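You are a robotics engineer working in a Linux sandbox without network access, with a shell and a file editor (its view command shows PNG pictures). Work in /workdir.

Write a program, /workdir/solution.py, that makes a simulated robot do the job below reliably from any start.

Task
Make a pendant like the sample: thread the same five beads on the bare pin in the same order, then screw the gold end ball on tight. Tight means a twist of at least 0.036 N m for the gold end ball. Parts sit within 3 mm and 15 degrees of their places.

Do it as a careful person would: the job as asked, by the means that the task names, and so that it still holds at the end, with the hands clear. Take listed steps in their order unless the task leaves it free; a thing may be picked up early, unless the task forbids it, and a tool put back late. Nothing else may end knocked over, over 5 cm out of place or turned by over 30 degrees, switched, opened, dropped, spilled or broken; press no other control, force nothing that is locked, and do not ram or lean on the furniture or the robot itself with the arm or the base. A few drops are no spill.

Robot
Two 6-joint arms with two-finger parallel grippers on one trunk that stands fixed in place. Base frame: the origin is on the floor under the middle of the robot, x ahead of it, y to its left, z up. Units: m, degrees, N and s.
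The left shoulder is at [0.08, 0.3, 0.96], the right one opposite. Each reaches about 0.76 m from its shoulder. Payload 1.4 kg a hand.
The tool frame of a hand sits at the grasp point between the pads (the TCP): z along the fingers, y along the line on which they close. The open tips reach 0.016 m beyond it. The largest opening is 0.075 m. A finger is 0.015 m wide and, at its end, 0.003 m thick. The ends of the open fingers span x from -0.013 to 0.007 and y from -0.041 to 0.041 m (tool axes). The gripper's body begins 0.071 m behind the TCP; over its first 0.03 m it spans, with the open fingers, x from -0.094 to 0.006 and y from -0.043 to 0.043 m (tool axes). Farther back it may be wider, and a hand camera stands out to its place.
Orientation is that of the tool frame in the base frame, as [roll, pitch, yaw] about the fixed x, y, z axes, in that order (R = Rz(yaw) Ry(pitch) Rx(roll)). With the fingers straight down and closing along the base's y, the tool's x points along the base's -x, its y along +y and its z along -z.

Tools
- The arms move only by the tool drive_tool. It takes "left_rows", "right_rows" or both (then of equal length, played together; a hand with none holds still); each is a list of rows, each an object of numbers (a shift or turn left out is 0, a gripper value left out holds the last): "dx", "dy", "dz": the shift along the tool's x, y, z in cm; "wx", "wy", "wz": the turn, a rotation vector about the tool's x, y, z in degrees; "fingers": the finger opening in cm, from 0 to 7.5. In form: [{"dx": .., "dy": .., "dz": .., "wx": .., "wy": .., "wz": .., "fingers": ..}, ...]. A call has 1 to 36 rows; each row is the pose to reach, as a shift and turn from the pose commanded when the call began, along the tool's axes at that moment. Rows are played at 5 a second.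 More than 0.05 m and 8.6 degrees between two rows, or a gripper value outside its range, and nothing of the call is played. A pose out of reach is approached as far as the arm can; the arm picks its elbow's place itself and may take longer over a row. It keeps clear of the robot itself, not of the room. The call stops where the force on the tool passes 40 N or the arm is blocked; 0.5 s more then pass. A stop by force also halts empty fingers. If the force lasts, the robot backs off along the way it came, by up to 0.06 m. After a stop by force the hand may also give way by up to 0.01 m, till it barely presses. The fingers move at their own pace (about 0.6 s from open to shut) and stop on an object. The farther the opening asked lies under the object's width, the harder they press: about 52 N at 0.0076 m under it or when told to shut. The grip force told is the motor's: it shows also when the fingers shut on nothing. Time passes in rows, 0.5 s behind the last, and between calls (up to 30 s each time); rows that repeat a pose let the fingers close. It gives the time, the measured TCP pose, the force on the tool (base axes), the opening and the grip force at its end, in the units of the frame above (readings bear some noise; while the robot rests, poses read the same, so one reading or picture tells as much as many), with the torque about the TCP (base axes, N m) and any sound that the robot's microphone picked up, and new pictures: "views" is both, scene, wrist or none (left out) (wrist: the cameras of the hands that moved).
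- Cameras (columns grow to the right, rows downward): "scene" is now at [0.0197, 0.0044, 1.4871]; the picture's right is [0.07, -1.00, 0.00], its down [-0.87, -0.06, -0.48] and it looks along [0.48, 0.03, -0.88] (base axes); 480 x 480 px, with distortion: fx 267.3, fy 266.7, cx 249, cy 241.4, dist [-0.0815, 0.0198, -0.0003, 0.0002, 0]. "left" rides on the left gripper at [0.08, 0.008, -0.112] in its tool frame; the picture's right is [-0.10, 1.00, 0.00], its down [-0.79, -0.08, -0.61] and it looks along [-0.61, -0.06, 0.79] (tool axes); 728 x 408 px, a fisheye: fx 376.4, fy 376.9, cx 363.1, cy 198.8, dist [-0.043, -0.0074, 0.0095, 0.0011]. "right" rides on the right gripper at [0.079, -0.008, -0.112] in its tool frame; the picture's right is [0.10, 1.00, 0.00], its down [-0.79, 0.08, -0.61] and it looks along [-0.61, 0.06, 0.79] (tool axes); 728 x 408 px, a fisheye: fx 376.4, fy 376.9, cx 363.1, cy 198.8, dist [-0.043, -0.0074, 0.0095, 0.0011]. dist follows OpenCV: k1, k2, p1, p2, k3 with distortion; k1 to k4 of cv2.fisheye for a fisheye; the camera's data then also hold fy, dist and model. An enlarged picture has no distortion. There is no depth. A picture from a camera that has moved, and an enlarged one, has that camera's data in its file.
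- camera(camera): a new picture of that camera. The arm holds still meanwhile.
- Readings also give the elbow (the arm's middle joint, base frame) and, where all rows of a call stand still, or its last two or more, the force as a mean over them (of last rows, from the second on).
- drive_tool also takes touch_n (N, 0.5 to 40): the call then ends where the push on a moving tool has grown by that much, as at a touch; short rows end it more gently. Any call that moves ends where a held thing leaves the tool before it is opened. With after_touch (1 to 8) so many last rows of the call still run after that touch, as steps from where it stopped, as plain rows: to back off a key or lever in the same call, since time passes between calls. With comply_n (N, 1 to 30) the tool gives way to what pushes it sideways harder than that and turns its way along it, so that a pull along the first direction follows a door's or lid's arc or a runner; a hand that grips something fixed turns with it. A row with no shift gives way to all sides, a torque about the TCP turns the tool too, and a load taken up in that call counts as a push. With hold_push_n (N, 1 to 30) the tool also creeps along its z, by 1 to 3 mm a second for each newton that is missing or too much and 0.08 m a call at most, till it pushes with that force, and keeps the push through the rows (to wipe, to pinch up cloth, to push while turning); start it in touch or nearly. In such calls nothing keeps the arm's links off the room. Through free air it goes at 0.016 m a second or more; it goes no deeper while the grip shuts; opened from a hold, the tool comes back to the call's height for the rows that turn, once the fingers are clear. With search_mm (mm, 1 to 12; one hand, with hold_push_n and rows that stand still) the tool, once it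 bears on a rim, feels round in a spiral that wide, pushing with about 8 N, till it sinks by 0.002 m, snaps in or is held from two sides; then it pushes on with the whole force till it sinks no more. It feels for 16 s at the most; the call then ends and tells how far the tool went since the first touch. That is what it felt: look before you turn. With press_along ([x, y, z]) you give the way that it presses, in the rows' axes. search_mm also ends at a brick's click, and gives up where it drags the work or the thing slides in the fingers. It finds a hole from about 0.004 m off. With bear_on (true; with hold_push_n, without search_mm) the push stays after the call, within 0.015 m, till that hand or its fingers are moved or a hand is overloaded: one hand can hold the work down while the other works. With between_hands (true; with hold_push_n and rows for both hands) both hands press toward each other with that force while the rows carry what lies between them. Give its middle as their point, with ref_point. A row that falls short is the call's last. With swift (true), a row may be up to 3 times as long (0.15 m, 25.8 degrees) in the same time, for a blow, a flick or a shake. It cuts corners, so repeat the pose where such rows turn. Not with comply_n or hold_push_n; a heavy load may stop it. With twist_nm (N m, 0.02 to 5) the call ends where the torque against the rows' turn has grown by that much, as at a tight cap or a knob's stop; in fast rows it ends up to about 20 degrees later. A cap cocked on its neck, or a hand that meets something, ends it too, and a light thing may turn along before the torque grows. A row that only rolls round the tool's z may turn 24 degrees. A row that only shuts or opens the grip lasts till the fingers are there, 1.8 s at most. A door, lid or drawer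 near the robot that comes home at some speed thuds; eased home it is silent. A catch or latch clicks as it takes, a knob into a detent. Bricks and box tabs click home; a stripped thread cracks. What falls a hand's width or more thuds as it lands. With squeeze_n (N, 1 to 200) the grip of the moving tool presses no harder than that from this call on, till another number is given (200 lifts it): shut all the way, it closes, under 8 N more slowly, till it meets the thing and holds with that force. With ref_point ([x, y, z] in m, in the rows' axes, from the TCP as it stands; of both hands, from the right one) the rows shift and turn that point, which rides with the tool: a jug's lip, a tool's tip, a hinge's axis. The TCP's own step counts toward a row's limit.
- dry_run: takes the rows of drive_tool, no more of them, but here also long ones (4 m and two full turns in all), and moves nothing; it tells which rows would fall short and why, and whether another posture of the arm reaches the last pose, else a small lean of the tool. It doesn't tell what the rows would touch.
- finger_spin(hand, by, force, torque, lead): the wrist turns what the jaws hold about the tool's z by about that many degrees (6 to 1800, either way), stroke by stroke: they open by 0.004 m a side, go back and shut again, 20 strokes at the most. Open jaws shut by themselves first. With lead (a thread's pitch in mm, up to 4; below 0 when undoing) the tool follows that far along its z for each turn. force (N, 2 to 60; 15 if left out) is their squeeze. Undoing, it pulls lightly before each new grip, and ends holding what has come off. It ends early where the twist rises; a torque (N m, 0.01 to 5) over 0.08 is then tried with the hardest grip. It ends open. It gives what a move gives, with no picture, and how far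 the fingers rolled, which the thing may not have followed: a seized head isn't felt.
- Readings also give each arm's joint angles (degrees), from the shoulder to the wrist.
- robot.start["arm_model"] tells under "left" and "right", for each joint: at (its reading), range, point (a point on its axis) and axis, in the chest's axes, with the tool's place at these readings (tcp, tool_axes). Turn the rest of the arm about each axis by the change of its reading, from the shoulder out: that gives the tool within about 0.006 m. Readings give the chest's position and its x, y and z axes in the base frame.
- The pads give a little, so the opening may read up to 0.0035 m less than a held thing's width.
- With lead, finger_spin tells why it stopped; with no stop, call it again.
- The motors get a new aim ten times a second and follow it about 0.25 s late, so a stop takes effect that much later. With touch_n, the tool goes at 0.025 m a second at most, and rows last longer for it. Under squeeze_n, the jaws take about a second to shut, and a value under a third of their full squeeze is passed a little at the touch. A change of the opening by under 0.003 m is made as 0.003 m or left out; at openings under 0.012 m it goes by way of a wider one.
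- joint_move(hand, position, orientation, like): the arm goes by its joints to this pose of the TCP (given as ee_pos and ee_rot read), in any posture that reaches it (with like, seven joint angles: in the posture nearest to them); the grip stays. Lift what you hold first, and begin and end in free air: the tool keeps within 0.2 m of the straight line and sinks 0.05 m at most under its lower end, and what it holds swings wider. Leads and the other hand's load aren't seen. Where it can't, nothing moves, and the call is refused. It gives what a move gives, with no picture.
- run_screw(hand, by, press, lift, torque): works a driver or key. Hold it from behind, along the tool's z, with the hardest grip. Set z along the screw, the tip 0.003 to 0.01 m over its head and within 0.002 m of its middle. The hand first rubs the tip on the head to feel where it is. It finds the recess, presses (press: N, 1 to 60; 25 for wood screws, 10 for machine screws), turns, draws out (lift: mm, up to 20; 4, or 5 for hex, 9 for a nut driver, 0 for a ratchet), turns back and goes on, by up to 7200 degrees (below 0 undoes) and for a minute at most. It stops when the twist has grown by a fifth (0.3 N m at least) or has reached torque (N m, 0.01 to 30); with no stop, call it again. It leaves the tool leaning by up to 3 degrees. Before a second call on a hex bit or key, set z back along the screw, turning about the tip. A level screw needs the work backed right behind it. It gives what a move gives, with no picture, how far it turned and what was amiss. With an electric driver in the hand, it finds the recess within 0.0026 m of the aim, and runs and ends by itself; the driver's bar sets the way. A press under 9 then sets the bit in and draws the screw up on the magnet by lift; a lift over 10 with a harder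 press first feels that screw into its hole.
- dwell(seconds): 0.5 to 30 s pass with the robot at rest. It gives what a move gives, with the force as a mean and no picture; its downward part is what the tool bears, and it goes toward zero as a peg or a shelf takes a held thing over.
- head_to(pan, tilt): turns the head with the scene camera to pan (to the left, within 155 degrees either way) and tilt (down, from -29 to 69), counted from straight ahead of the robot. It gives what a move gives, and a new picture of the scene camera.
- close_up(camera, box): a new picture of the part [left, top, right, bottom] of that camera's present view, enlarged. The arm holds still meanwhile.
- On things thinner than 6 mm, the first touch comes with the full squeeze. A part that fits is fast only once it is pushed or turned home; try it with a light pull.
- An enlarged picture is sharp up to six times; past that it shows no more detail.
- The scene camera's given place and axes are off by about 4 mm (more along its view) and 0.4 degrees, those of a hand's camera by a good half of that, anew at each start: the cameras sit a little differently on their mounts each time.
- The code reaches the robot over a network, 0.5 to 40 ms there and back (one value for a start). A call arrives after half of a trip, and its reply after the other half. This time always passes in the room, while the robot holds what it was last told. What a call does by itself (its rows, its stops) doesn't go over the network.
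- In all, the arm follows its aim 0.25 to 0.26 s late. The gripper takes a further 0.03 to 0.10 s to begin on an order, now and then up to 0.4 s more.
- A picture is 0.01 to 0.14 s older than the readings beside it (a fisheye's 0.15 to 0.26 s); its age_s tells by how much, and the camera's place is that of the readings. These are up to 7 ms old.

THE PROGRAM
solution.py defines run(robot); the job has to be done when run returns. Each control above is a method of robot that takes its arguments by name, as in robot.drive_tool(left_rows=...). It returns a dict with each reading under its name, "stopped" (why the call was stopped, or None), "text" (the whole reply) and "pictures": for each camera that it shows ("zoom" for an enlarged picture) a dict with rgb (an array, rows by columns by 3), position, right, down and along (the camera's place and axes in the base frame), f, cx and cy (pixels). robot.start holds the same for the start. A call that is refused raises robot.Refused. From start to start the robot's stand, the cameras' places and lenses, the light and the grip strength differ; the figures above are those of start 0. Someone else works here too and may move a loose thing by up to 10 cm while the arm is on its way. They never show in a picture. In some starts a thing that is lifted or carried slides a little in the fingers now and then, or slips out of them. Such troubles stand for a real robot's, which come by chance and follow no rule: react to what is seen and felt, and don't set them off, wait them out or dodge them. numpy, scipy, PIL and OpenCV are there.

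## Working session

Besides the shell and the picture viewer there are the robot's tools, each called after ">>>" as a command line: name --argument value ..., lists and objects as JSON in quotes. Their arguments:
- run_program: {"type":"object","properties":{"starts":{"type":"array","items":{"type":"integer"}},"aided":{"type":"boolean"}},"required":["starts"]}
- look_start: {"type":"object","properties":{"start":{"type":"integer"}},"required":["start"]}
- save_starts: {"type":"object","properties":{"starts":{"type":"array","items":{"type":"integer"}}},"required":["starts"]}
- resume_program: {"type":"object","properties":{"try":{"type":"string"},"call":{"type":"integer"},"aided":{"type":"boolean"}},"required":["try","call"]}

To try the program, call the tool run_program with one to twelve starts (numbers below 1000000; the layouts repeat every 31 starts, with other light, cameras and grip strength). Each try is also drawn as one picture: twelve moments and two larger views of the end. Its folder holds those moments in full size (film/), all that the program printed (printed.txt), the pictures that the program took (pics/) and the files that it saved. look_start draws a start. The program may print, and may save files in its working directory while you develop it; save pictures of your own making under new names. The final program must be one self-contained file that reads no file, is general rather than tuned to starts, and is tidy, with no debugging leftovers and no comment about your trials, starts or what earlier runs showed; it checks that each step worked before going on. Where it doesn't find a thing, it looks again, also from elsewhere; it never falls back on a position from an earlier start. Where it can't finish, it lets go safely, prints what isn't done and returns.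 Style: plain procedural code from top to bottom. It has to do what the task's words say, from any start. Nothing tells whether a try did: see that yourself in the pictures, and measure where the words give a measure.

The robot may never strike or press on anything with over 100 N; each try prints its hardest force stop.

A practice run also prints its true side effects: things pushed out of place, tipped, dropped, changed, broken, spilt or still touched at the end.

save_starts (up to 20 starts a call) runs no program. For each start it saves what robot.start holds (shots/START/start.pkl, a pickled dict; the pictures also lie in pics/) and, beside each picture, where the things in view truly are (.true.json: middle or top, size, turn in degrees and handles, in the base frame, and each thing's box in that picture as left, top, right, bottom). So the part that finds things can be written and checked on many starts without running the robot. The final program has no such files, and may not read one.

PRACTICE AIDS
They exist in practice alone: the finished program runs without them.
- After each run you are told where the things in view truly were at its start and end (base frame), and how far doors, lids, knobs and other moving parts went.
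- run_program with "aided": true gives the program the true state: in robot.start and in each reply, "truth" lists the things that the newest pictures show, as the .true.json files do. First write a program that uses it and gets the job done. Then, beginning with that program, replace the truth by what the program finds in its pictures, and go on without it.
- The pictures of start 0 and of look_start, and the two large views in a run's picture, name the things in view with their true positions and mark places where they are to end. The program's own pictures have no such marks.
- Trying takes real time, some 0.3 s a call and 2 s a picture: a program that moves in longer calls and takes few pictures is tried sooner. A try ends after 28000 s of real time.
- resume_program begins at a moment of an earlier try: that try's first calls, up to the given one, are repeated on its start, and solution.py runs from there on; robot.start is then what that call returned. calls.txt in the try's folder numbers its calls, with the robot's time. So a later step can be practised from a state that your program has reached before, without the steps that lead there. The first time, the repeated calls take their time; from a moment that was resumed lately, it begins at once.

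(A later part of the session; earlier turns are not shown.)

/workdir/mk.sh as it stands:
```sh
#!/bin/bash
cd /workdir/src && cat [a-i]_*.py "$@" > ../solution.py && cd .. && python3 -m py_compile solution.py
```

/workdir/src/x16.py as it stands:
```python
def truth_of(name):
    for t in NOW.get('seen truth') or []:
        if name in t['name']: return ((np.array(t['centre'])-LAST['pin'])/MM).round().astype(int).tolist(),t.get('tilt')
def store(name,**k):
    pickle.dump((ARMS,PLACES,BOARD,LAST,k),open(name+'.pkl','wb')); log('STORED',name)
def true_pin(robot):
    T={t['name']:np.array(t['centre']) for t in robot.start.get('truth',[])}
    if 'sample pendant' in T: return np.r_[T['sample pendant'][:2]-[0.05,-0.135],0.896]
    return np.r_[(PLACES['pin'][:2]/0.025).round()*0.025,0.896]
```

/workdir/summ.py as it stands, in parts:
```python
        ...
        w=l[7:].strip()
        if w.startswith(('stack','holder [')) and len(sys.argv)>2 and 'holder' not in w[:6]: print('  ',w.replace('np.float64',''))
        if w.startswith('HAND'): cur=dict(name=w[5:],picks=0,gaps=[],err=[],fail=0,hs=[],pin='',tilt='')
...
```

>>> run_program --starts '[7,1,2,4]' --aided true

```text
start 7: the program ran to its end; ended at 521 s after 323 calls; force stops 0; side effects: pe pin tipped; picture: runs/036_start7/film.png
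truly, at the start (base frame, m): green glass bead middle [0.555, 0.11, 0.824], turned -90.0 degrees; fluted silver bead middle [0.475, -0.11, 0.823], turned -90.0 degrees; white pearl bead middle [0.48, 0.155, 0.825], turned -90.0 degrees; pink glass bead middle [0.555, 0.155, 0.824], turned -90.0 degrees; black glass bead middle [0.48, 0.065, 0.823], turned -90.0 degrees; gold end ball middle [0.475, -0.155, 0.826], turned -90.0 degrees; blue glass bead middle [0.48, 0.11, 0.824], turned -90.0 degrees; sample pendant middle [0.575, -0.135, 0.861], turned -90.0 degrees; red glass bead middle [0.475, -0.065, 0.823], turned -90.0 degrees; packing drawer middle [0.603, 0.25, 0.699], slid to 0.0 (shut 0.0, open 0.28); bare pendant pin middle [0.525, 0.0, 0.857], turned -90.0 degrees; bead board middle [0.525, 0.0, 0.816], turned -90.0 degrees; terminal enter key middle [0.701, -0.174, 0.827], slid to -0.0 (shut 0.0, open 0.002); terminal zero key middle [0.701, -0.15, 0.827], slid to -0.0 (shut 0.0, open 0.002); terminal clear key middle [0.701, -0.126, 0.827], slid to -0.0 (shut 0.0, open 0.002); terminal eight key middle [0.722, -0.15, 0.827], slid to -0.0 (shut 0.0, open 0.002)
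truly, at the end (base frame, m): green glass bead middle [0.511, -0.149, 0.817], turned -129.0 degrees; fluted silver bead middle [0.519, -0.156, 0.816], turned -129.0 degrees; white pearl bead middle [0.527, -0.163, 0.817], turned -128.0 degrees; pink glass bead middle [0.538, -0.171, 0.817], turned -128.0 degrees; black glass bead middle [0.545, -0.178, 0.816], turned -130.0 degrees; gold end ball middle [0.554, -0.185, 0.816], turned -137.0 degrees; bare pendant pin middle [0.523, -0.159, 0.816], turned -132.0 degrees; blue glass bead middle [0.48, 0.11, 0.824], turned -90.0 degrees; sample pendant middle [0.575, -0.135, 0.861], turned -90.0 degrees; red glass bead middle [0.475, -0.065, 0.823], turned -90.0 degrees; packing drawer middle [0.603, 0.25, 0.699], slid to 0.0 (shut 0.0, open 0.28); bead board middle [0.525, 0.0, 0.816], turned -90.0 degrees; terminal enter key middle [0.701, -0.174, 0.827], slid to -0.0 (shut 0.0, open 0.002); terminal zero key middle [0.701, -0.15, 0.827], slid to -0.0 (shut 0.0, open 0.002)
truly, parts that move: packing drawer slides from 0 (shut) to 280 (open) mm: 0 at the start, 0 to 0 on the way, 0 at the end; terminal enter key slides from 0 (shut) to 2 (open) mm: -0 at the start, -0 to -0 on the way, -0 at the end; terminal zero key slides from 0 (shut) to 2 (open) mm: -0 at the start, -0 to -0 on the way, -0 at the end; terminal clear key slides from 0 (shut) to 2 (open) mm: -0 at the start, -0 to -0 on the way, -0 at the end; terminal eight key slides from 0 (shut) to 2 (open) mm: -0 at the start, -0 to -0 on the way, -0 at the end; terminal six key slides from 0 (shut) to 2 (open) mm: -0 at the start, -0 to -0 on the way, -0 at the end; terminal seven key slides from 0 (shut) to 2 (open) mm: -0 at the start, -0 to -0 on the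 way, -0 at the end; pink ring box lid turns from 0 (shut) to 100 (open) degrees: -0 at the start, -0 to -0 on the way, -0 at the end
the pin is not where it was; looking again
the pin is not where it was; looking again
the pin is not where it was; looking again
the pin is not where it was; looking again
Not done: the gold part could not be put on the pin. Beads of the sample: ['green', 'silver', 'white', 'pink', 'black']; on the pin: ['green', 'silver', 'white', 'pink', 'black']; the ball is not known to be tight.

start 1: the program ran to its end; ended at 737 s after 486 calls; force stops 0; side effects: none; picture: runs/036_start1/film.png
truly, at the start (base frame, m): green glass bead middle [0.505, 0.16, 0.824], turned -90.0 degrees; fluted silver bead middle [0.425, -0.06, 0.823], turned -90.0 degrees; white pearl bead middle [0.43, 0.205, 0.825], turned -90.0 degrees; pink glass bead middle [0.505, 0.205, 0.824], turned -90.0 degrees; black glass bead middle [0.43, 0.115, 0.823], turned -90.0 degrees; gold end ball middle [0.425, -0.105, 0.826], turned -90.0 degrees; blue glass bead middle [0.43, 0.16, 0.824], turned -90.0 degrees; packing drawer middle [0.553, 0.3, 0.699], slid to 0.0 (shut 0.0, open 0.28); sample pendant middle [0.525, -0.085, 0.861], turned -90.0 degrees; bare pendant pin middle [0.475, 0.05, 0.857], turned -90.0 degrees; bead board middle [0.475, 0.05, 0.816], turned -90.0 degrees; red glass bead middle [0.425, -0.015, 0.823], turned -90.0 degrees; terminal enter key middle [0.651, -0.124, 0.827], slid to -0.0 (shut 0.0, open 0.002); terminal zero key middle [0.651, -0.1, 0.827], slid to -0.0 (shut 0.0, open 0.002); terminal nine key middle [0.672, -0.124, 0.827], slid to -0.0 (shut 0.0, open 0.002); terminal clear key middle [0.651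, -0.076, 0.827], slid to -0.0 (shut 0.0, open 0.002)
truly, at the end (base frame, m): green glass bead middle [0.475, 0.05, 0.841], turned -107.0 degrees; fluted silver bead middle [0.475, 0.05, 0.851], turned -84.0 degrees; white pearl bead middle [0.475, 0.049, 0.862], turned -111.0 degrees; pink glass bead middle [0.475, 0.049, 0.874], turned -119.0 degrees; black glass bead middle [0.475, 0.049, 0.884], turned -102.0 degrees; gold end ball middle [0.475, 0.05, 0.895], turned -166.0 degrees; blue glass bead middle [0.43, 0.16, 0.824], turned -90.0 degrees; sample pendant middle [0.525, -0.085, 0.861], turned -90.0 degrees; packing drawer middle [0.553, 0.3, 0.699], slid to 0.0 (shut 0.0, open 0.28); bare pendant pin middle [0.475, 0.05, 0.857], turned -91.0 degrees; bead board middle [0.475, 0.05, 0.816], turned -90.0 degrees; red glass bead middle [0.425, -0.015, 0.823], turned -90.0 degrees; terminal enter key middle [0.651, -0.124, 0.827], slid to -0.0 (shut 0.0, open 0.002); terminal zero key middle [0.651, -0.1, 0.827], slid to -0.0 (shut 0.0, open 0.002); terminal nine key middle [0.672, -0.124, 0.827], slid to -0.0 (shut 0.0, open 0.002)
truly, parts that move: packing drawer slides from 0 (shut) to 280 (open) mm: 0 at the start, 0 to 0 on the way, 0 at the end; terminal enter key slides from 0 (shut) to 2 (open) mm: -0 at the start, -0 to -0 on the way, -0 at the end; terminal zero key slides from 0 (shut) to 2 (open) mm: -0 at the start, -0 to -0 on the way, -0 at the end; terminal nine key slides from 0 (shut) to 2 (open) mm: -0 at the start, -0 to -0 on the way, -0 at the end; terminal clear key slides from 0 (shut) to 2 (open) mm: -0 at the start, -0 to -0 on the way, -0 at the end; terminal eight key slides from 0 (shut) to 2 (open) mm: -0 at the start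, -0 to -0 on the way, -0 at the end; terminal six key slides from 0 (shut) to 2 (open) mm: -0 at the start, -0 to -0 on the way, -0 at the end; terminal seven key slides from 0 (shut) to 2 (open) mm: -0 at the start, -0 to -0 on the way, -0 at the end
Done: green, silver, white, pink, black and the gold ball, screwed tight.

start 2: the program ran to its end; ended at 808 s after 521 calls; force stops 0; side effects: none; picture: runs/036_start2/film.png
truly, at the start (base frame, m): green glass bead middle [0.455, 0.16, 0.824], turned -90.0 degrees; fluted silver bead middle [0.375, -0.06, 0.823], turned -90.0 degrees; white pearl bead middle [0.38, 0.205, 0.825], turned -90.0 degrees; pink glass bead middle [0.455, 0.205, 0.824], turned -90.0 degrees; black glass bead middle [0.38, 0.115, 0.823], turned -90.0 degrees; gold end ball middle [0.375, -0.105, 0.826], turned -90.0 degrees; blue glass bead middle [0.38, 0.16, 0.824], turned -90.0 degrees; packing drawer middle [0.503, 0.3, 0.699], slid to 0.0 (shut 0.0, open 0.28); sample pendant middle [0.475, -0.085, 0.861], turned -90.0 degrees; bare pendant pin middle [0.425, 0.05, 0.857], turned -90.0 degrees; bead board middle [0.425, 0.05, 0.816], turned -90.0 degrees; terminal enter key middle [0.601, -0.124, 0.827], slid to -0.0 (shut 0.0, open 0.002); terminal zero key middle [0.601, -0.1, 0.827], slid to -0.0 (shut 0.0, open 0.002); terminal nine key middle [0.622, -0.124, 0.827], slid to -0.0 (shut 0.0, open 0.002); red glass bead middle [0.375, -0.015, 0.823], turned -90.0 degrees; terminal eight key middle [0.622, -0.1, 0.827], slid to -0.0 (shut 0.0, open 0.002)
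truly, at the end (base frame, m): green glass bead middle [0.425, 0.05, 0.841], turned -108.0 degrees; fluted silver bead middle [0.426, 0.051, 0.851], turned -85.0 degrees; white pearl bead middle [0.425, 0.05, 0.862], turned -110.0 degrees; pink glass bead middle [0.426, 0.049, 0.874], turned -119.0 degrees; black glass bead middle [0.426, 0.05, 0.884], turned -99.0 degrees; gold end ball middle [0.425, 0.05, 0.895], turned -160.0 degrees; blue glass bead middle [0.38, 0.16, 0.824], turned -90.0 degrees; sample pendant middle [0.475, -0.085, 0.861], turned -90.0 degrees; packing drawer middle [0.503, 0.3, 0.699], slid to 0.0 (shut 0.0, open 0.28); bare pendant pin middle [0.425, 0.05, 0.857], turned -91.0 degrees; bead board middle [0.425, 0.05, 0.816], turned -90.0 degrees; red glass bead middle [0.375, -0.015, 0.823], turned -90.0 degrees; terminal enter key middle [0.601, -0.124, 0.827], slid to -0.0 (shut 0.0, open 0.002); terminal zero key middle [0.601, -0.1, 0.827], slid to -0.0 (shut 0.0, open 0.002); terminal nine key middle [0.622, -0.124, 0.827], slid to -0.0 (shut 0.0, open 0.002); terminal eight key middle [0.622, -0.1, 0.827], slid to -0.0 (shut 0.0, open 0.002)
truly, parts that move: packing drawer slides from 0 (shut) to 280 (open) mm: 0 at the start, 0 to 0 on the way, 0 at the end; terminal enter key slides from 0 (shut) to 2 (open) mm: -0 at the start, -0 to -0 on the way, -0 at the end; terminal zero key slides from 0 (shut) to 2 (open) mm: -0 at the start, -0 to -0 on the way, -0 at the end; terminal nine key slides from 0 (shut) to 2 (open) mm: -0 at the start, -0 to -0 on the way, -0 at the end; terminal eight key slides from 0 (shut) to 2 (open) mm: -0 at the start, -0 to -0 on the way, -0 at the end; terminal six key slides from 0 (shut) to 2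 (open) mm: -0 at the start, -0 to -0 on the way, -0 at the end; terminal clear key slides from 0 (shut) to 2 (open) mm: -0 at the start, -0 to -0 on the way, -0 at the end; terminal five key slides from 0 (shut) to 2 (open) mm: -0 at the start, -0 to -0 on the way, -0 at the end
Done: green, silver, white, pink, black and the gold ball, screwed tight.

start 4: the program ran to its end; ended at 262 s after 181 calls; force stops 0; side effects: pe pink is still touched; picture: runs/036_start4/film.png
truly, at the start (base frame, m): green glass bead middle [0.505, 0.01, 0.824], turned -90.0 degrees; fluted silver bead middle [0.425, -0.21, 0.823], turned -90.0 degrees; white pearl bead middle [0.43, 0.055, 0.825], turned -90.0 degrees; pink glass bead middle [0.505, 0.055, 0.824], turned -90.0 degrees; black glass bead middle [0.43, -0.035, 0.823], turned -90.0 degrees; gold end ball middle [0.425, -0.255, 0.826], turned -90.0 degrees; sample pendant middle [0.525, -0.235, 0.861], turned -90.0 degrees; red glass bead middle [0.425, -0.165, 0.823], turned -90.0 degrees; bare pendant pin middle [0.475, -0.1, 0.857], turned -90.0 degrees; bead board middle [0.475, -0.1, 0.816], turned -90.0 degrees; terminal enter key middle [0.651, -0.274, 0.827], slid to -0.0 (shut 0.0, open 0.002); terminal zero key middle [0.651, -0.25, 0.827], slid to -0.0 (shut 0.0, open 0.002); terminal clear key middle [0.651, -0.226, 0.827], slid to -0.0 (shut 0.0, open 0.002); terminal nine key middle [0.672, -0.274, 0.827], slid to -0.0 (shut 0.0, open 0.002); terminal eight key middle [0.672, -0.25, 0.827], slid to -0.0 (shut 0.0, open 0.002); packing drawer middle [0.553, 0.15, 0.699], slid to 0.0 (shut 0.0, open 0.28)
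truly, at the end (base frame, m): green glass bead middle [0.475, -0.1, 0.841], turned -97.0 degrees; fluted silver bead middle [0.475, -0.1, 0.851], turned -61.0 degrees; white pearl bead middle [0.475, -0.1, 0.862], turned -103.0 degrees; pink glass bead middle [0.504, 0.053, 0.842], turned -93.0 degrees; black glass bead middle [0.43, -0.035, 0.823], turned -90.0 degrees; gold end ball middle [0.425, -0.255, 0.826], turned -90.0 degrees; blue glass bead middle [0.43, 0.01, 0.824], turned -90.0 degrees; bare pendant pin middle [0.475, -0.1, 0.857], turned -90.0 degrees; bead board middle [0.475, -0.1, 0.816], turned -90.0 degrees; packing drawer middle [0.553, 0.15, 0.699], slid to 0.0 (shut 0.0, open 0.28); guarantee card middle [0.7, -0.052, 0.8], turned -90.0 degrees; red glass bead middle [0.425, -0.165, 0.823], turned -90.0 degrees; pink gift card middle [0.68, -0.135, 0.8], turned -2.0 degrees; sample pendant middle [0.525, -0.235, 0.861], turned -90.0 degrees; terminal clear key middle [0.651, -0.226, 0.827], slid to -0.0 (shut 0.0, open 0.002); pink ring box lid middle [0.82, 0.1, 0.836], turned to -0.0 degrees (shut 0.0, open 100.0)
truly, parts that move: terminal enter key slides from 0 (shut) to 2 (open) mm: -0 at the start, -0 to -0 on the way, -0 at the end; terminal zero key slides from 0 (shut) to 2 (open) mm: -0 at the start, -0 to -0 on the way, -0 at the end; terminal clear key slides from 0 (shut) to 2 (open) mm: -0 at the start, -0 to -0 on the way, -0 at the end; terminal nine key slides from 0 (shut) to 2 (open) mm: -0 at the start, -0 to -0 on the way, -0 at the end; terminal eight key slides from 0 (shut) to 2 (open) mm: -0 at the start, -0 to -0 on the way, -0 at the end; packing drawer slides from 0 (shut) to 280 (open) mm: 0 at the start, 0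 to 0 on the way, 0 at the end; terminal seven key slides from 0 (shut) to 2 (open) mm: -0 at the start, -0 to -0 on the way, -0 at the end; pink ring box lid turns from 0 (shut) to 100 (open) degrees: -0 at the start, -0 to -0 on the way, -0 at the end
the right hand does not reach that far; looking again
the right hand does not reach that far; looking again
the right hand does not reach that far; looking again
the right hand does not reach that far; looking again
the right hand could not be taken away: the right hand does not reach that far
Not done: the pink part could not be put on the pin. Beads of the sample: ['green', 'silver', 'white', 'pink', 'black']; on the pin: ['green', 'silver', 'white']; the ball is not known to be tight.
```

```bash
cd /workdir; python3 summ.py 036; grep -h "TROUBLE\|stack" runs/036*/dbg.txt | sed 's/np.float64//g'; for d in runs/036*; do grep STROKE $d/dbg.txt | awk '{printf "%s ", $4}'; echo; done
```

```text
036_start1
  green left    picks  7 size -1.8 grip [ 0.8  -0.01  9.95] t0       tilt 0.68/1   pin z-2.4 0.78  looks 11 fails 0 end -11.9 gaperr  0.4 holder>=0.72 ([0, 0, -55], 0) 0.66 [ 1.49 -1.56]
  silver left   picks  2 size  0.7 grip [-0.    0.06  9.77] t0       tilt 0.72/2   pin z0.5 0.75   looks  9 fails 0 end  -7.6 gaperr -3.0 holder>=0.66 ([0, 0, -45], 0) 0.58 [ 0.96 -1.53]
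  white left    picks  5 size -2.6 grip [-1.5   0.71 11.08] t0       tilt 0.55/1   pin z0.5 0.69   looks 14 fails 1 end -11.1 gaperr -1.9 holder>=0.68 ([0, -1, -34], 0) 0.73 [ 1.8  -2.27]
  pink left     picks  3 size -2.6 grip [ 0.25 -0.42 10.37] t0       tilt 0.68/2   pin z-0.0 0.74  looks  9 fails 0 end  -9.8 gaperr -1.4 holder>=0.62 ([0, 0, -22], 0) 0.73 [ 1.86 -2.37]
  black left    picks  3 size -1.3 grip [-0.2  -0.19 10.56] t0       tilt 0.68/1   pin z0.5 0.69   looks 16 fails 1 end  -9.1 gaperr -2.4 holder>=0.67 ([0, 0, -12], 0) 0.68 [ 1.2  -2.34]
  gold left     picks  3 size  3.3 grip [ 0.49 -0.4  10.03] t0       tilt          pin z0.5 0.72   looks 10 fails 0 end  -7.5 gaperr -3.3 holder>=0.66 ([0, 0, 2], 0) 0.72 [ 0.88 -2.97]
036_start2
  green left    picks  7 size -1.3 grip [0.16 0.57 9.21] t0          tilt 0.65/2   pin z-0.6 0.67  looks  8 fails 0 end  -7.9 gaperr -1.0 holder>=0.72 ([0, 0, -55], 0) 0.67 [-0.34  0.27]
  silver left   picks  3 size  0.2 grip [-2.02 -0.83 12.32] t0       tilt 0.62/2   pin z0.6 0.66   looks 15 fails 0 end  -9.5 gaperr -2.0 holder>=0.68 ([0, 0, -45], 0) 0.55 [-0.63  0.24]
  white left    picks  7 size -1.5 grip [-0.72 -0.85 10.71] t0       tilt 0.62/2   pin z-0.6 0.66  looks 13 fails 0 end -11.6 gaperr  0.3 holder>=0.69 ([0, 0, -34], 0) 0.75 [-0.9  1. ]
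  pink left     picks  7 size -1.5 grip [0.99 0.24 9.82] t0          tilt 0.65/2   pin z-0.0 0.63  looks  8 fails 0 end -11.1 gaperr -0.6 holder>=0.71 ([0, -1, -22], 0) 0.75 [-0.54  0.24]
  black left    picks  2 size -2.0 grip [-1.27 -0.02 10.25] t0       tilt 0.56/2   pin z-1.2 0.62  looks  8 fails 0 end  -8.0 gaperr -0.3 holder>=0.68 ([0, 1, -12], 0) 0.68 [-1.02  1.34]
  gold right    picks  5 size -1.7 grip [-0.35  0.22 10.61] t0       tilt          pin z-1.2 0.6   looks 17 fails 0 end  -5.1 gaperr  0.3 holder>=0.71 ([0, 0, 2], 0) 0.75 [-2.27 -0.34]
036_start4
  green right   picks  4 size  1.8 grip [ 0.77  0.5  12.32] t0       tilt 0.59/7   pin z0.6 0.6    looks 14 fails 0 end  -9.1 gaperr -2.1 holder>=0.73 ([0, 0, -55], 0) 0.67 [ 0.89 -1.56]
  silver right  picks  4 size -1.1 grip [ 0.11 -0.85 10.4 ] t0       tilt 0.62/2   pin z-0.0 0.69  looks 14 fails 1 end  -7.2 gaperr -0.3 holder>=0.70 ([0, 0, -45], 0) 0.61 [ 1.79 -1.05]
  white right   picks  3 size  1.9 grip [1.8  0.43 8.84] t0          tilt 0.64/2   pin z-1.7 0.67  looks  8 fails 0 end  -9.0 gaperr  1.1 holder>=0.73 ([0, 0, -34], 0) 0.65 [ 1.69 -1.74]
036_start7
  green left    picks  3 size -1.6 grip [1.53 0.21 8.  ] t0          tilt 0.64/1   pin z0.5 0.69   looks 17 fails 1 end  -8.9 gaperr -1.6 holder>=0.70 ([1, 0, -55], 0) 0.68 [ 1.55 -3.72]
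  silver right  picks  5 size -3.1 grip [0.04 0.55 9.29] t0          tilt 0.61/1   pin z-3.0 0.69  looks 12 fails 0 end  -8.9 gaperr  0.8 holder>=0.70 ([0, 0, -45], 0) 0.67 [ 1.52 -0.26]
  white left    picks  4 size -2.7 grip [-0.37  0.48  9.58] t0       tilt 0.67/1   pin z-1.8 0.63  looks 12 fails 0 end  -9.0 gaperr  1.8 holder>=0.67 ([0, -1, -34], 0) 0.77 [ 1.18 -4.2 ]
  pink left     picks  2 size -2.0 grip [1.73 0.24 8.99] t0          tilt 0.66/1   pin z-0.6 0.68  looks 10 fails 0 end  -9.8 gaperr -0.1 holder>=0.67 ([0, 0, -22], 0) 0.73 [ 0.8  -3.97]
  black left    picks  5 size -1.6 grip [-0.4  -0.01 10.81] t0       tilt 0.62/7   pin z-1.2 0.64  looks 12 fails 0 end  -8.6 gaperr -1.3 holder>=0.65 ([0, 0, -12], 0) 0.72 [ 1.5  -3.96]
  18.3 stack 0.43 [('geslwipnba', (0.67)), ('gewislpnba', (1.03)), ('geslwirdba', (1.1))]
 734.0 stack 0.65 [('geslwipnba', (0.66)), ('gewislpnba', (1.04)), ('geslwirdba', (1.06))]
  18.2 stack 0.43 [('geslwipnba', (0.77)), ('gewislpnba', (1.0)), ('buslwipnba', (1.12))]
 805.0 stack 0.61 [('geslwipnba', (0.84)), ('buslwipnba', (1.09)), ('gewislpnba', (1.1))]
  18.4 stack 0.45 [('geslwipnba', (0.28)), ('gewislpnba', (0.75)), ('gerdwipnba', (0.8))]
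 261.1 TROUBLE the right hand does not reach that far
 261.1 TROUBLE the right hand does not reach that far
 261.1 TROUBLE the right hand does not reach that far
 261.1 TROUBLE the right hand does not reach that far
  18.4 stack 0.48 [('geslwipnba', (0.42)), ('gewislpnba', (0.8)), ('buslwipnba', (0.85))]
 432.0 TROUBLE the pin is not where it was
 457.1 TROUBLE the pin is not where it was
 480.0 TROUBLE the pin is not where it was
 503.5 TROUBLE the pin is not where it was
0.038 0.022 0.03 0.028 0.03 0.035 0.02 0.05 0.032 0.042 0.042 0.04 0.05 0.048 0.032 0.035 0.035 0.035 0.08 0.113 0.118 
0.032 0.042 0.025 0.06 0.032 0.045 0.048 0.032 0.038 0.012 0.04 0.042 0.055 0.045 0.053 0.02 0.015 0.022 0.058 0.13 0.09 
```

```bash
cd /workdir && ls && wc -l src/*.py x16.py && cat mk.sh
```

```text
__pycache__
an26.py
an28.py
an29.py
cal1.py
cal2.py
cal3.py
calres.pkl
col.pkl
col1.py
d6.py
e1.py
e2.py
e3.py
e4.py
e5.py
e6.py
ed.py
kin.py
kin2.py
lib0.py
mk.sh
mont.py
obs.pkl
off.py
pics
plot.py
runs
shots
sizes.py
solution.py
src
src_old
src_v2
src_v3
src_v4
start0
summ.py
t27.py
t_fin.py
t_grip.py
t_mouth.py
t_stack.py
t_stack2.py
t_survey.py
t_swing.py
t_tips.py
t_tips2.py
t_tips3.py
tab.py
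tips1.py
vis0.py
vis1.py
   91 src/a_base.py
  163 src/b_arm.py
  222 src/c_vis.py
  114 src/d_cal.py
  115 src/e_survey.py
   63 src/f_pick.py
   82 src/g_thread.py
   61 src/h_screw.py
   97 src/i_main.py
   13 src/x0.py
   92 src/x1.py
   24 src/x10.py
   27 src/x11.py
   33 src/x12.py
   34 src/x13.py
   43 src/x14.py
   30 src/x15.py
    9 src/x16.py
   33 src/x2.py
   25 src/x3.py
   84 src/x4.py
   27 src/x5.py
   39 src/x6.py
    9 src/x6b.py
   35 src/x7.py
    6 src/x7b.py
   21 src/x8.py
   40 src/x9.py
 1632 totalwc: x16.py: No such file or directory
```

```bash
cd /workdir && cat src/a_base.py src/b_arm.py
```

```text
from functools import lru_cache, partial
from itertools import permutations

import cv2
import numpy as np
from scipy import ndimage
from scipy.optimize import least_squares
from scipy.spatial.transform import Rotation
import pickle  #D
np.set_printoptions(linewidth=200, suppress=True, precision=2)  #D
DBG = []  #D
LOG = open('dbg.txt', 'w')  #D
def log(*a): print(f"{NOW.get('time', 0):6.1f}", *a, file=LOG, flush=True)  #D
def keep(name, im): DBG.append(name); cv2.imwrite(f'd{len(DBG):03d}_{name}.jpg', im)  #D

MM = 0.001
UP = np.array([0.0, 0.0, 1.0])
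OTHER = {'left': 'right', 'right': 'left'}
SIDE = {'left': 1, 'right': -1}

# The arm: its six working joints, and a dying shake of them (degrees) that outdoes their friction.
JOINTS = [0, 1, 3, 4, 5, 6]
SHAKE = np.array([(1.2, 1.2, -1.1, -1.1, 0.9, 0.9, -0.7, -0.7, 0, 0),
                  (1, -1, 1, -1, 1, -1, 0.8, -0.6, 0, 0),
                  (0, 1, 1, -1, -1, 0.8, 0.8, -0.6, 0, 0)])[[0, 1, 2, 2, 0, 2]].T * [0.37, 0.9, 0.5, 0.4, 0.3, 0.25]

# The hand, in tool axes: where a bead is held, and the pads' front corners.
GRASP = np.array([0.0, 0.0, 0.010])
BALL_GRASP = np.array([0.0, 0.0, 0.011])
PAD_CORNER = np.array([0.005, 0.0, 0.016])
FINGER_HULL = [(0.008, 0.003, 0.017), (0.007, 0.025, -0.04), (-0.05, 0.025, -0.04)]
FINGER_OUTLINES = {
    -1: [(-2.75, -7.6), (0, 0), (1.0, -0.15), (1.8, 0.1), (2.8, -0.7), (5.05, -7.6)],
    1: [(-5.4, -7.6), (-2.85, -0.5), (-1.6, 0.35), (-0.8, 0), (0, 0), (1.1, -7.6)]}

# Leaning one way the hand's camera looks at the fingertips from the side; leaning the other way,
# with the wrist rolled round, it looks straight down on them.
SIDE_TILT = 35
SIDE_JOINTS = np.array([30.0, 40, 80, 55, 90, 0])
STROKE = 40
OVERHEAD_LEAN = 25
OVERHEAD_ROLL = -113

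# The parts: radius, half axis along the bore and half height (mm), and their tone.
SHAPES = {'green': (8.0, 6.6, 5.5), 'pink': (8.0, 6.6, 5.5), 'blue': (8.0, 6.6, 5.5),
          'red': (7.0, 5.4, 4.5), 'white': (8.47, 8.3, 6.5), 'gold': (7.0, 7.0, 6.5),
          'silver': (7.25, 5.5, 4.5), 'black': (7.0, 5.4, 4.5)}
TONES = {'green': (4.84, -0.31, -0.26), 'pink': (5.08, 0.59, 0.2), 'blue': (4.9, -0.04, 0.47),
         'black': (4.57, 0.15, -0.01), 'red': (4.78, 0.75, 0), 'white': (5.32, 0.11, -0.02),
         'silver': (5.27, 0.11, -0.05), 'gold': (5.12, 0.23, -0.31)}
FLUTES, FLUTE_DEPTH = 12, 0.035
MOUTH_RADII = (2.1, 2.88)
PIN_RADIUS = 1.5
PIN_FLAT = 0.62
PIN_LENGTH = 61 * MM
HOLDER_TO_TIP = 63 * MM
BALL_SEAT = 2 * MM
CRUISE = 32 * MM
BEAD_COUNT = 5
FELT = (185, 90)
PEDESTAL_HEIGHT = 13 * MM
HOLDER_HEIGHT = 27 * MM
HOLDER = [(17.65, 13.67, 0), (17.65, 13.67, 15), (24.5, 19.5, 15)]

NOW = {}     # the latest readings
ARMS = {}    # what is known about each arm
PLACES = {}  # where the things are
HELD = {}    # the part in the fingers: its name, and its middle and lower mouth in the tool's axes
BOARD = {'tones': {}}  # the board's middle and axes, and the tones of its beads
LAST = {}  #D


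class Trouble(Exception):
    """A step can't be finished."""


def unit(v):
    return np.asarray(v, float) / np.linalg.norm(v)


def rotation(degrees):
    return cv2.Rodrigues(np.radians(np.asarray(degrees, float)))[0]


def turn_of(R):
    return Rotation.from_matrix(R).as_rotvec(degrees=True)


def attitude(yaw, tilt=SIDE_TILT):
    """Fingers down, leaning by tilt toward the heading yaw."""
    return rotation([0, 0, yaw]) @ rotation([0, -tilt, 0]) @ np.diag([-1.0, 1.0, -1.0])


# ---------------------------------------------------------------- the arms

def chain(hand, q, point=(0, 0, 0)):
    """Place of a point of the tool, the tool's axes and their Jacobian at the joint angles q."""
    model = ARMS[hand]['model']
    R, shift = np.array(NOW['chest axes'], float).T, ARMS[hand]['chest']
    axes, pivots = [], []
    for i, angle in zip(JOINTS, q):
        axis, pivot = unit(R @ model['axis'][i]), R @ model['point'][i] + shift
        turn = rotation(axis * (angle - model['at'][i]))
        R, shift = turn @ R, turn @ (shift - pivot) + pivot
        axes.append(axis)
        pivots.append(pivot)
    tool = R @ np.transpose(model['tool_axes'])
    place = R @ model['tcp'] + shift + tool @ point
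    return place, tool, np.c_[np.radians(np.cross(axes, place - np.array(pivots))), axes].T


def joints_for(hand, place, tool, q, point=(0, 0, 0)):
    for _ in range(12):
        p, R, jacobian = chain(hand, q, point)
        step = np.linalg.solve(jacobian, np.r_[place - p, turn_of(tool @ R.T)])
        q = q + step / max(1, np.abs(step).max() / 15)
        if np.abs(step).max() < 0.002:
            return q
    raise Trouble(f'the {hand} hand does not reach that far')


def read_pose(hand):
    return (np.array(NOW[hand + '_ee_pos']),
            Rotation.from_euler('xyz', NOW[hand + '_ee_rot'], degrees=True).as_matrix())


def true_pose(hand, point=GRASP):
    """Where a point of the tool is once the joints' zero errors are allowed for."""
    return chain(hand, ARMS[hand]['q'] + ARMS[hand]['zero'], point)[:2]


def note(reply):
    NOW.update(reply)
    for hand, arm in ARMS.items():
        arm['q'] = joints_for(hand, *read_pose(hand), np.array(NOW[hand + '_joint angles'])[JOINTS])
    return reply


def play(robot, hand, path, opening=None, **options):
    """Command a path of joint angles. Gives the reason why it was cut short, if it was."""
    arm = ARMS[hand]
    for k in range(0, len(path), 36):
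        p0, R0, _ = chain(hand, arm['aim'])
        rows = []
        for q in path[k:k + 36]:
            p, R, _ = chain(hand, q)
            row = np.r_[R0.T @ (p - p0) * 100, turn_of(R0.T @ R)].tolist()
            rows.append(dict(zip(('dx', 'dy', 'dz', 'wx', 'wy', 'wz'), row)))
        if opening is not None:
            rows[0]['fingers'] = float(opening * 100)
        stopped = note(robot.drive_tool(**{hand + '_rows': rows}, **options))['stopped']
        arm['aim'] = arm['q'] if stopped else q
        if stopped:
            log('   stopped', hand, stopped)  #D
            return stopped
    return None


def move(robot, hand, path, opening=None):
    stopped = play(robot, hand, path, opening)
    if stopped:
        raise Trouble(f'the {hand} arm was stopped: {stopped}')


def aimed_pose(hand, point=GRASP):
    return chain(hand, ARMS[hand]['aim'] + ARMS[hand]['zero'], point)[:2]


def path_through(hand, poses, point=GRASP):
    arm = ARMS[hand]
    q, path = arm['aim'] + arm['zero'], []
    for place, tool in poses:
        q = joints_for(hand, place, tool, q, point)
        path.append(q - arm['zero'])
    return path


def line(start, end, pace):
    """Poses along a straight line with an even turn."""
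    turn = turn_of(end[1] @ start[1].T)
    count = 1 + int(max(np.linalg.norm(end[0] - start[0]) / pace, np.linalg.norm(turn) / 6))
    return [(start[0] + share * (end[0] - start[0]), rotation(share * turn) @ start[1])
            for share in np.arange(1, count + 1) / count]


def travel(robot, hand, stops, opening=None, pace=0.025, point=GRASP):
    """Carry a point of the tool along straight lines through some poses (place, axes)."""
    poses = [aimed_pose(hand, point)]
    for stop in stops:
        poses += line(poses[-1], stop, pace)
    move(robot, hand, path_through(hand, poses[1:] + poses[-1:], point), opening)


def settle(robot, hand, place, tool, point=GRASP):
    """Aim at a pose near by and shake the joints about it, so that they rest in the middle of their play."""
    move(robot, hand, path_through(hand, [(place, tool)], point)[0] + SHAKE)


def set_fingers(robot, hand, opening, **options):
    play(robot, hand, [ARMS[hand]['aim']] * 3, opening, **options)
    log('   fingers', hand, opening, NOW[hand + '_opening'], NOW[hand + '_finger_force'], NOW['stopped'] or '', [l for l in NOW['text'].split('\n') if 'sound' in l or 'hear' in l])  #D
    return NOW[hand + '_opening']


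def heading(hand, place):
    """The yaw in which the arm stretches toward a place."""
    reach = place - ARMS[hand]['chest'] - ARMS[hand]['model']['point'][0]
    return np.degrees(np.arctan2(reach[1], reach[0]))


def overhead_joints(hand, place):
    """The joint angles that put the grasp point at a place, with the camera right above it."""
    def misfit(q):
        p, R, _ = chain(hand, np.r_[q, OVERHEAD_ROLL], GRASP)
        return np.r_[(p - place) * 5, R[2, 1], R[2, 0] - np.sin(np.radians(OVERHEAD_LEAN))]
    return np.r_[least_squares(misfit, [40, 40, 80, 55, 115]).x, OVERHEAD_ROLL]


def overhead(hand, place):
    return chain(hand, overhead_joints(hand, place))[1]


def swing(robot, hand, q, opening=None):
    """Go to other joint angles through free air."""
    start = ARMS[hand]['aim']
    count = 1 + int(np.linalg.norm((q - start) * [1.4, 1.4, 1.2, 1, 1, 1]) / 5)
    move(robot, hand, [start + (q - start) * min(1, k / count) for k in range(1, count + 2)], opening)


def glide(robot, hand, places, opening=None):
    """Carry the grasp point through some places, with the camera above it all the way."""
    points = [aimed_pose(hand)[0]]
    for place in places:
        points += list(np.linspace(points[-1], place, 2 + int(np.linalg.norm(place - points[-1]) / 0.02))[1:])
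    move(robot, hand, [overhead_joints(hand, point) - ARMS[hand]['zero'] for point in points + points[-1:]], opening)


def above(place):
    """The point over a place at which the fingers clear everything on the board."""
    return np.r_[place[:2], max(place[2], PLACES['pin'][2] + CRUISE)]


def rise(robot, hand):
    place, tool = aimed_pose(hand)
    travel(robot, hand, [(above(place), tool)], pace=8 * MM)


def park(robot, hand):
    """Take the hand out to its side, where it hides nothing from the head."""
    if not ARMS[hand]['parked']:
        if 'pin' in PLACES:
            rise(robot, hand)
        swing(robot, hand, overhead_joints(hand, ARMS[hand]['chest'] + [0.33, 0.36 * SIDE[hand], 0.01]))
        ARMS[hand]['parked'] = True
```

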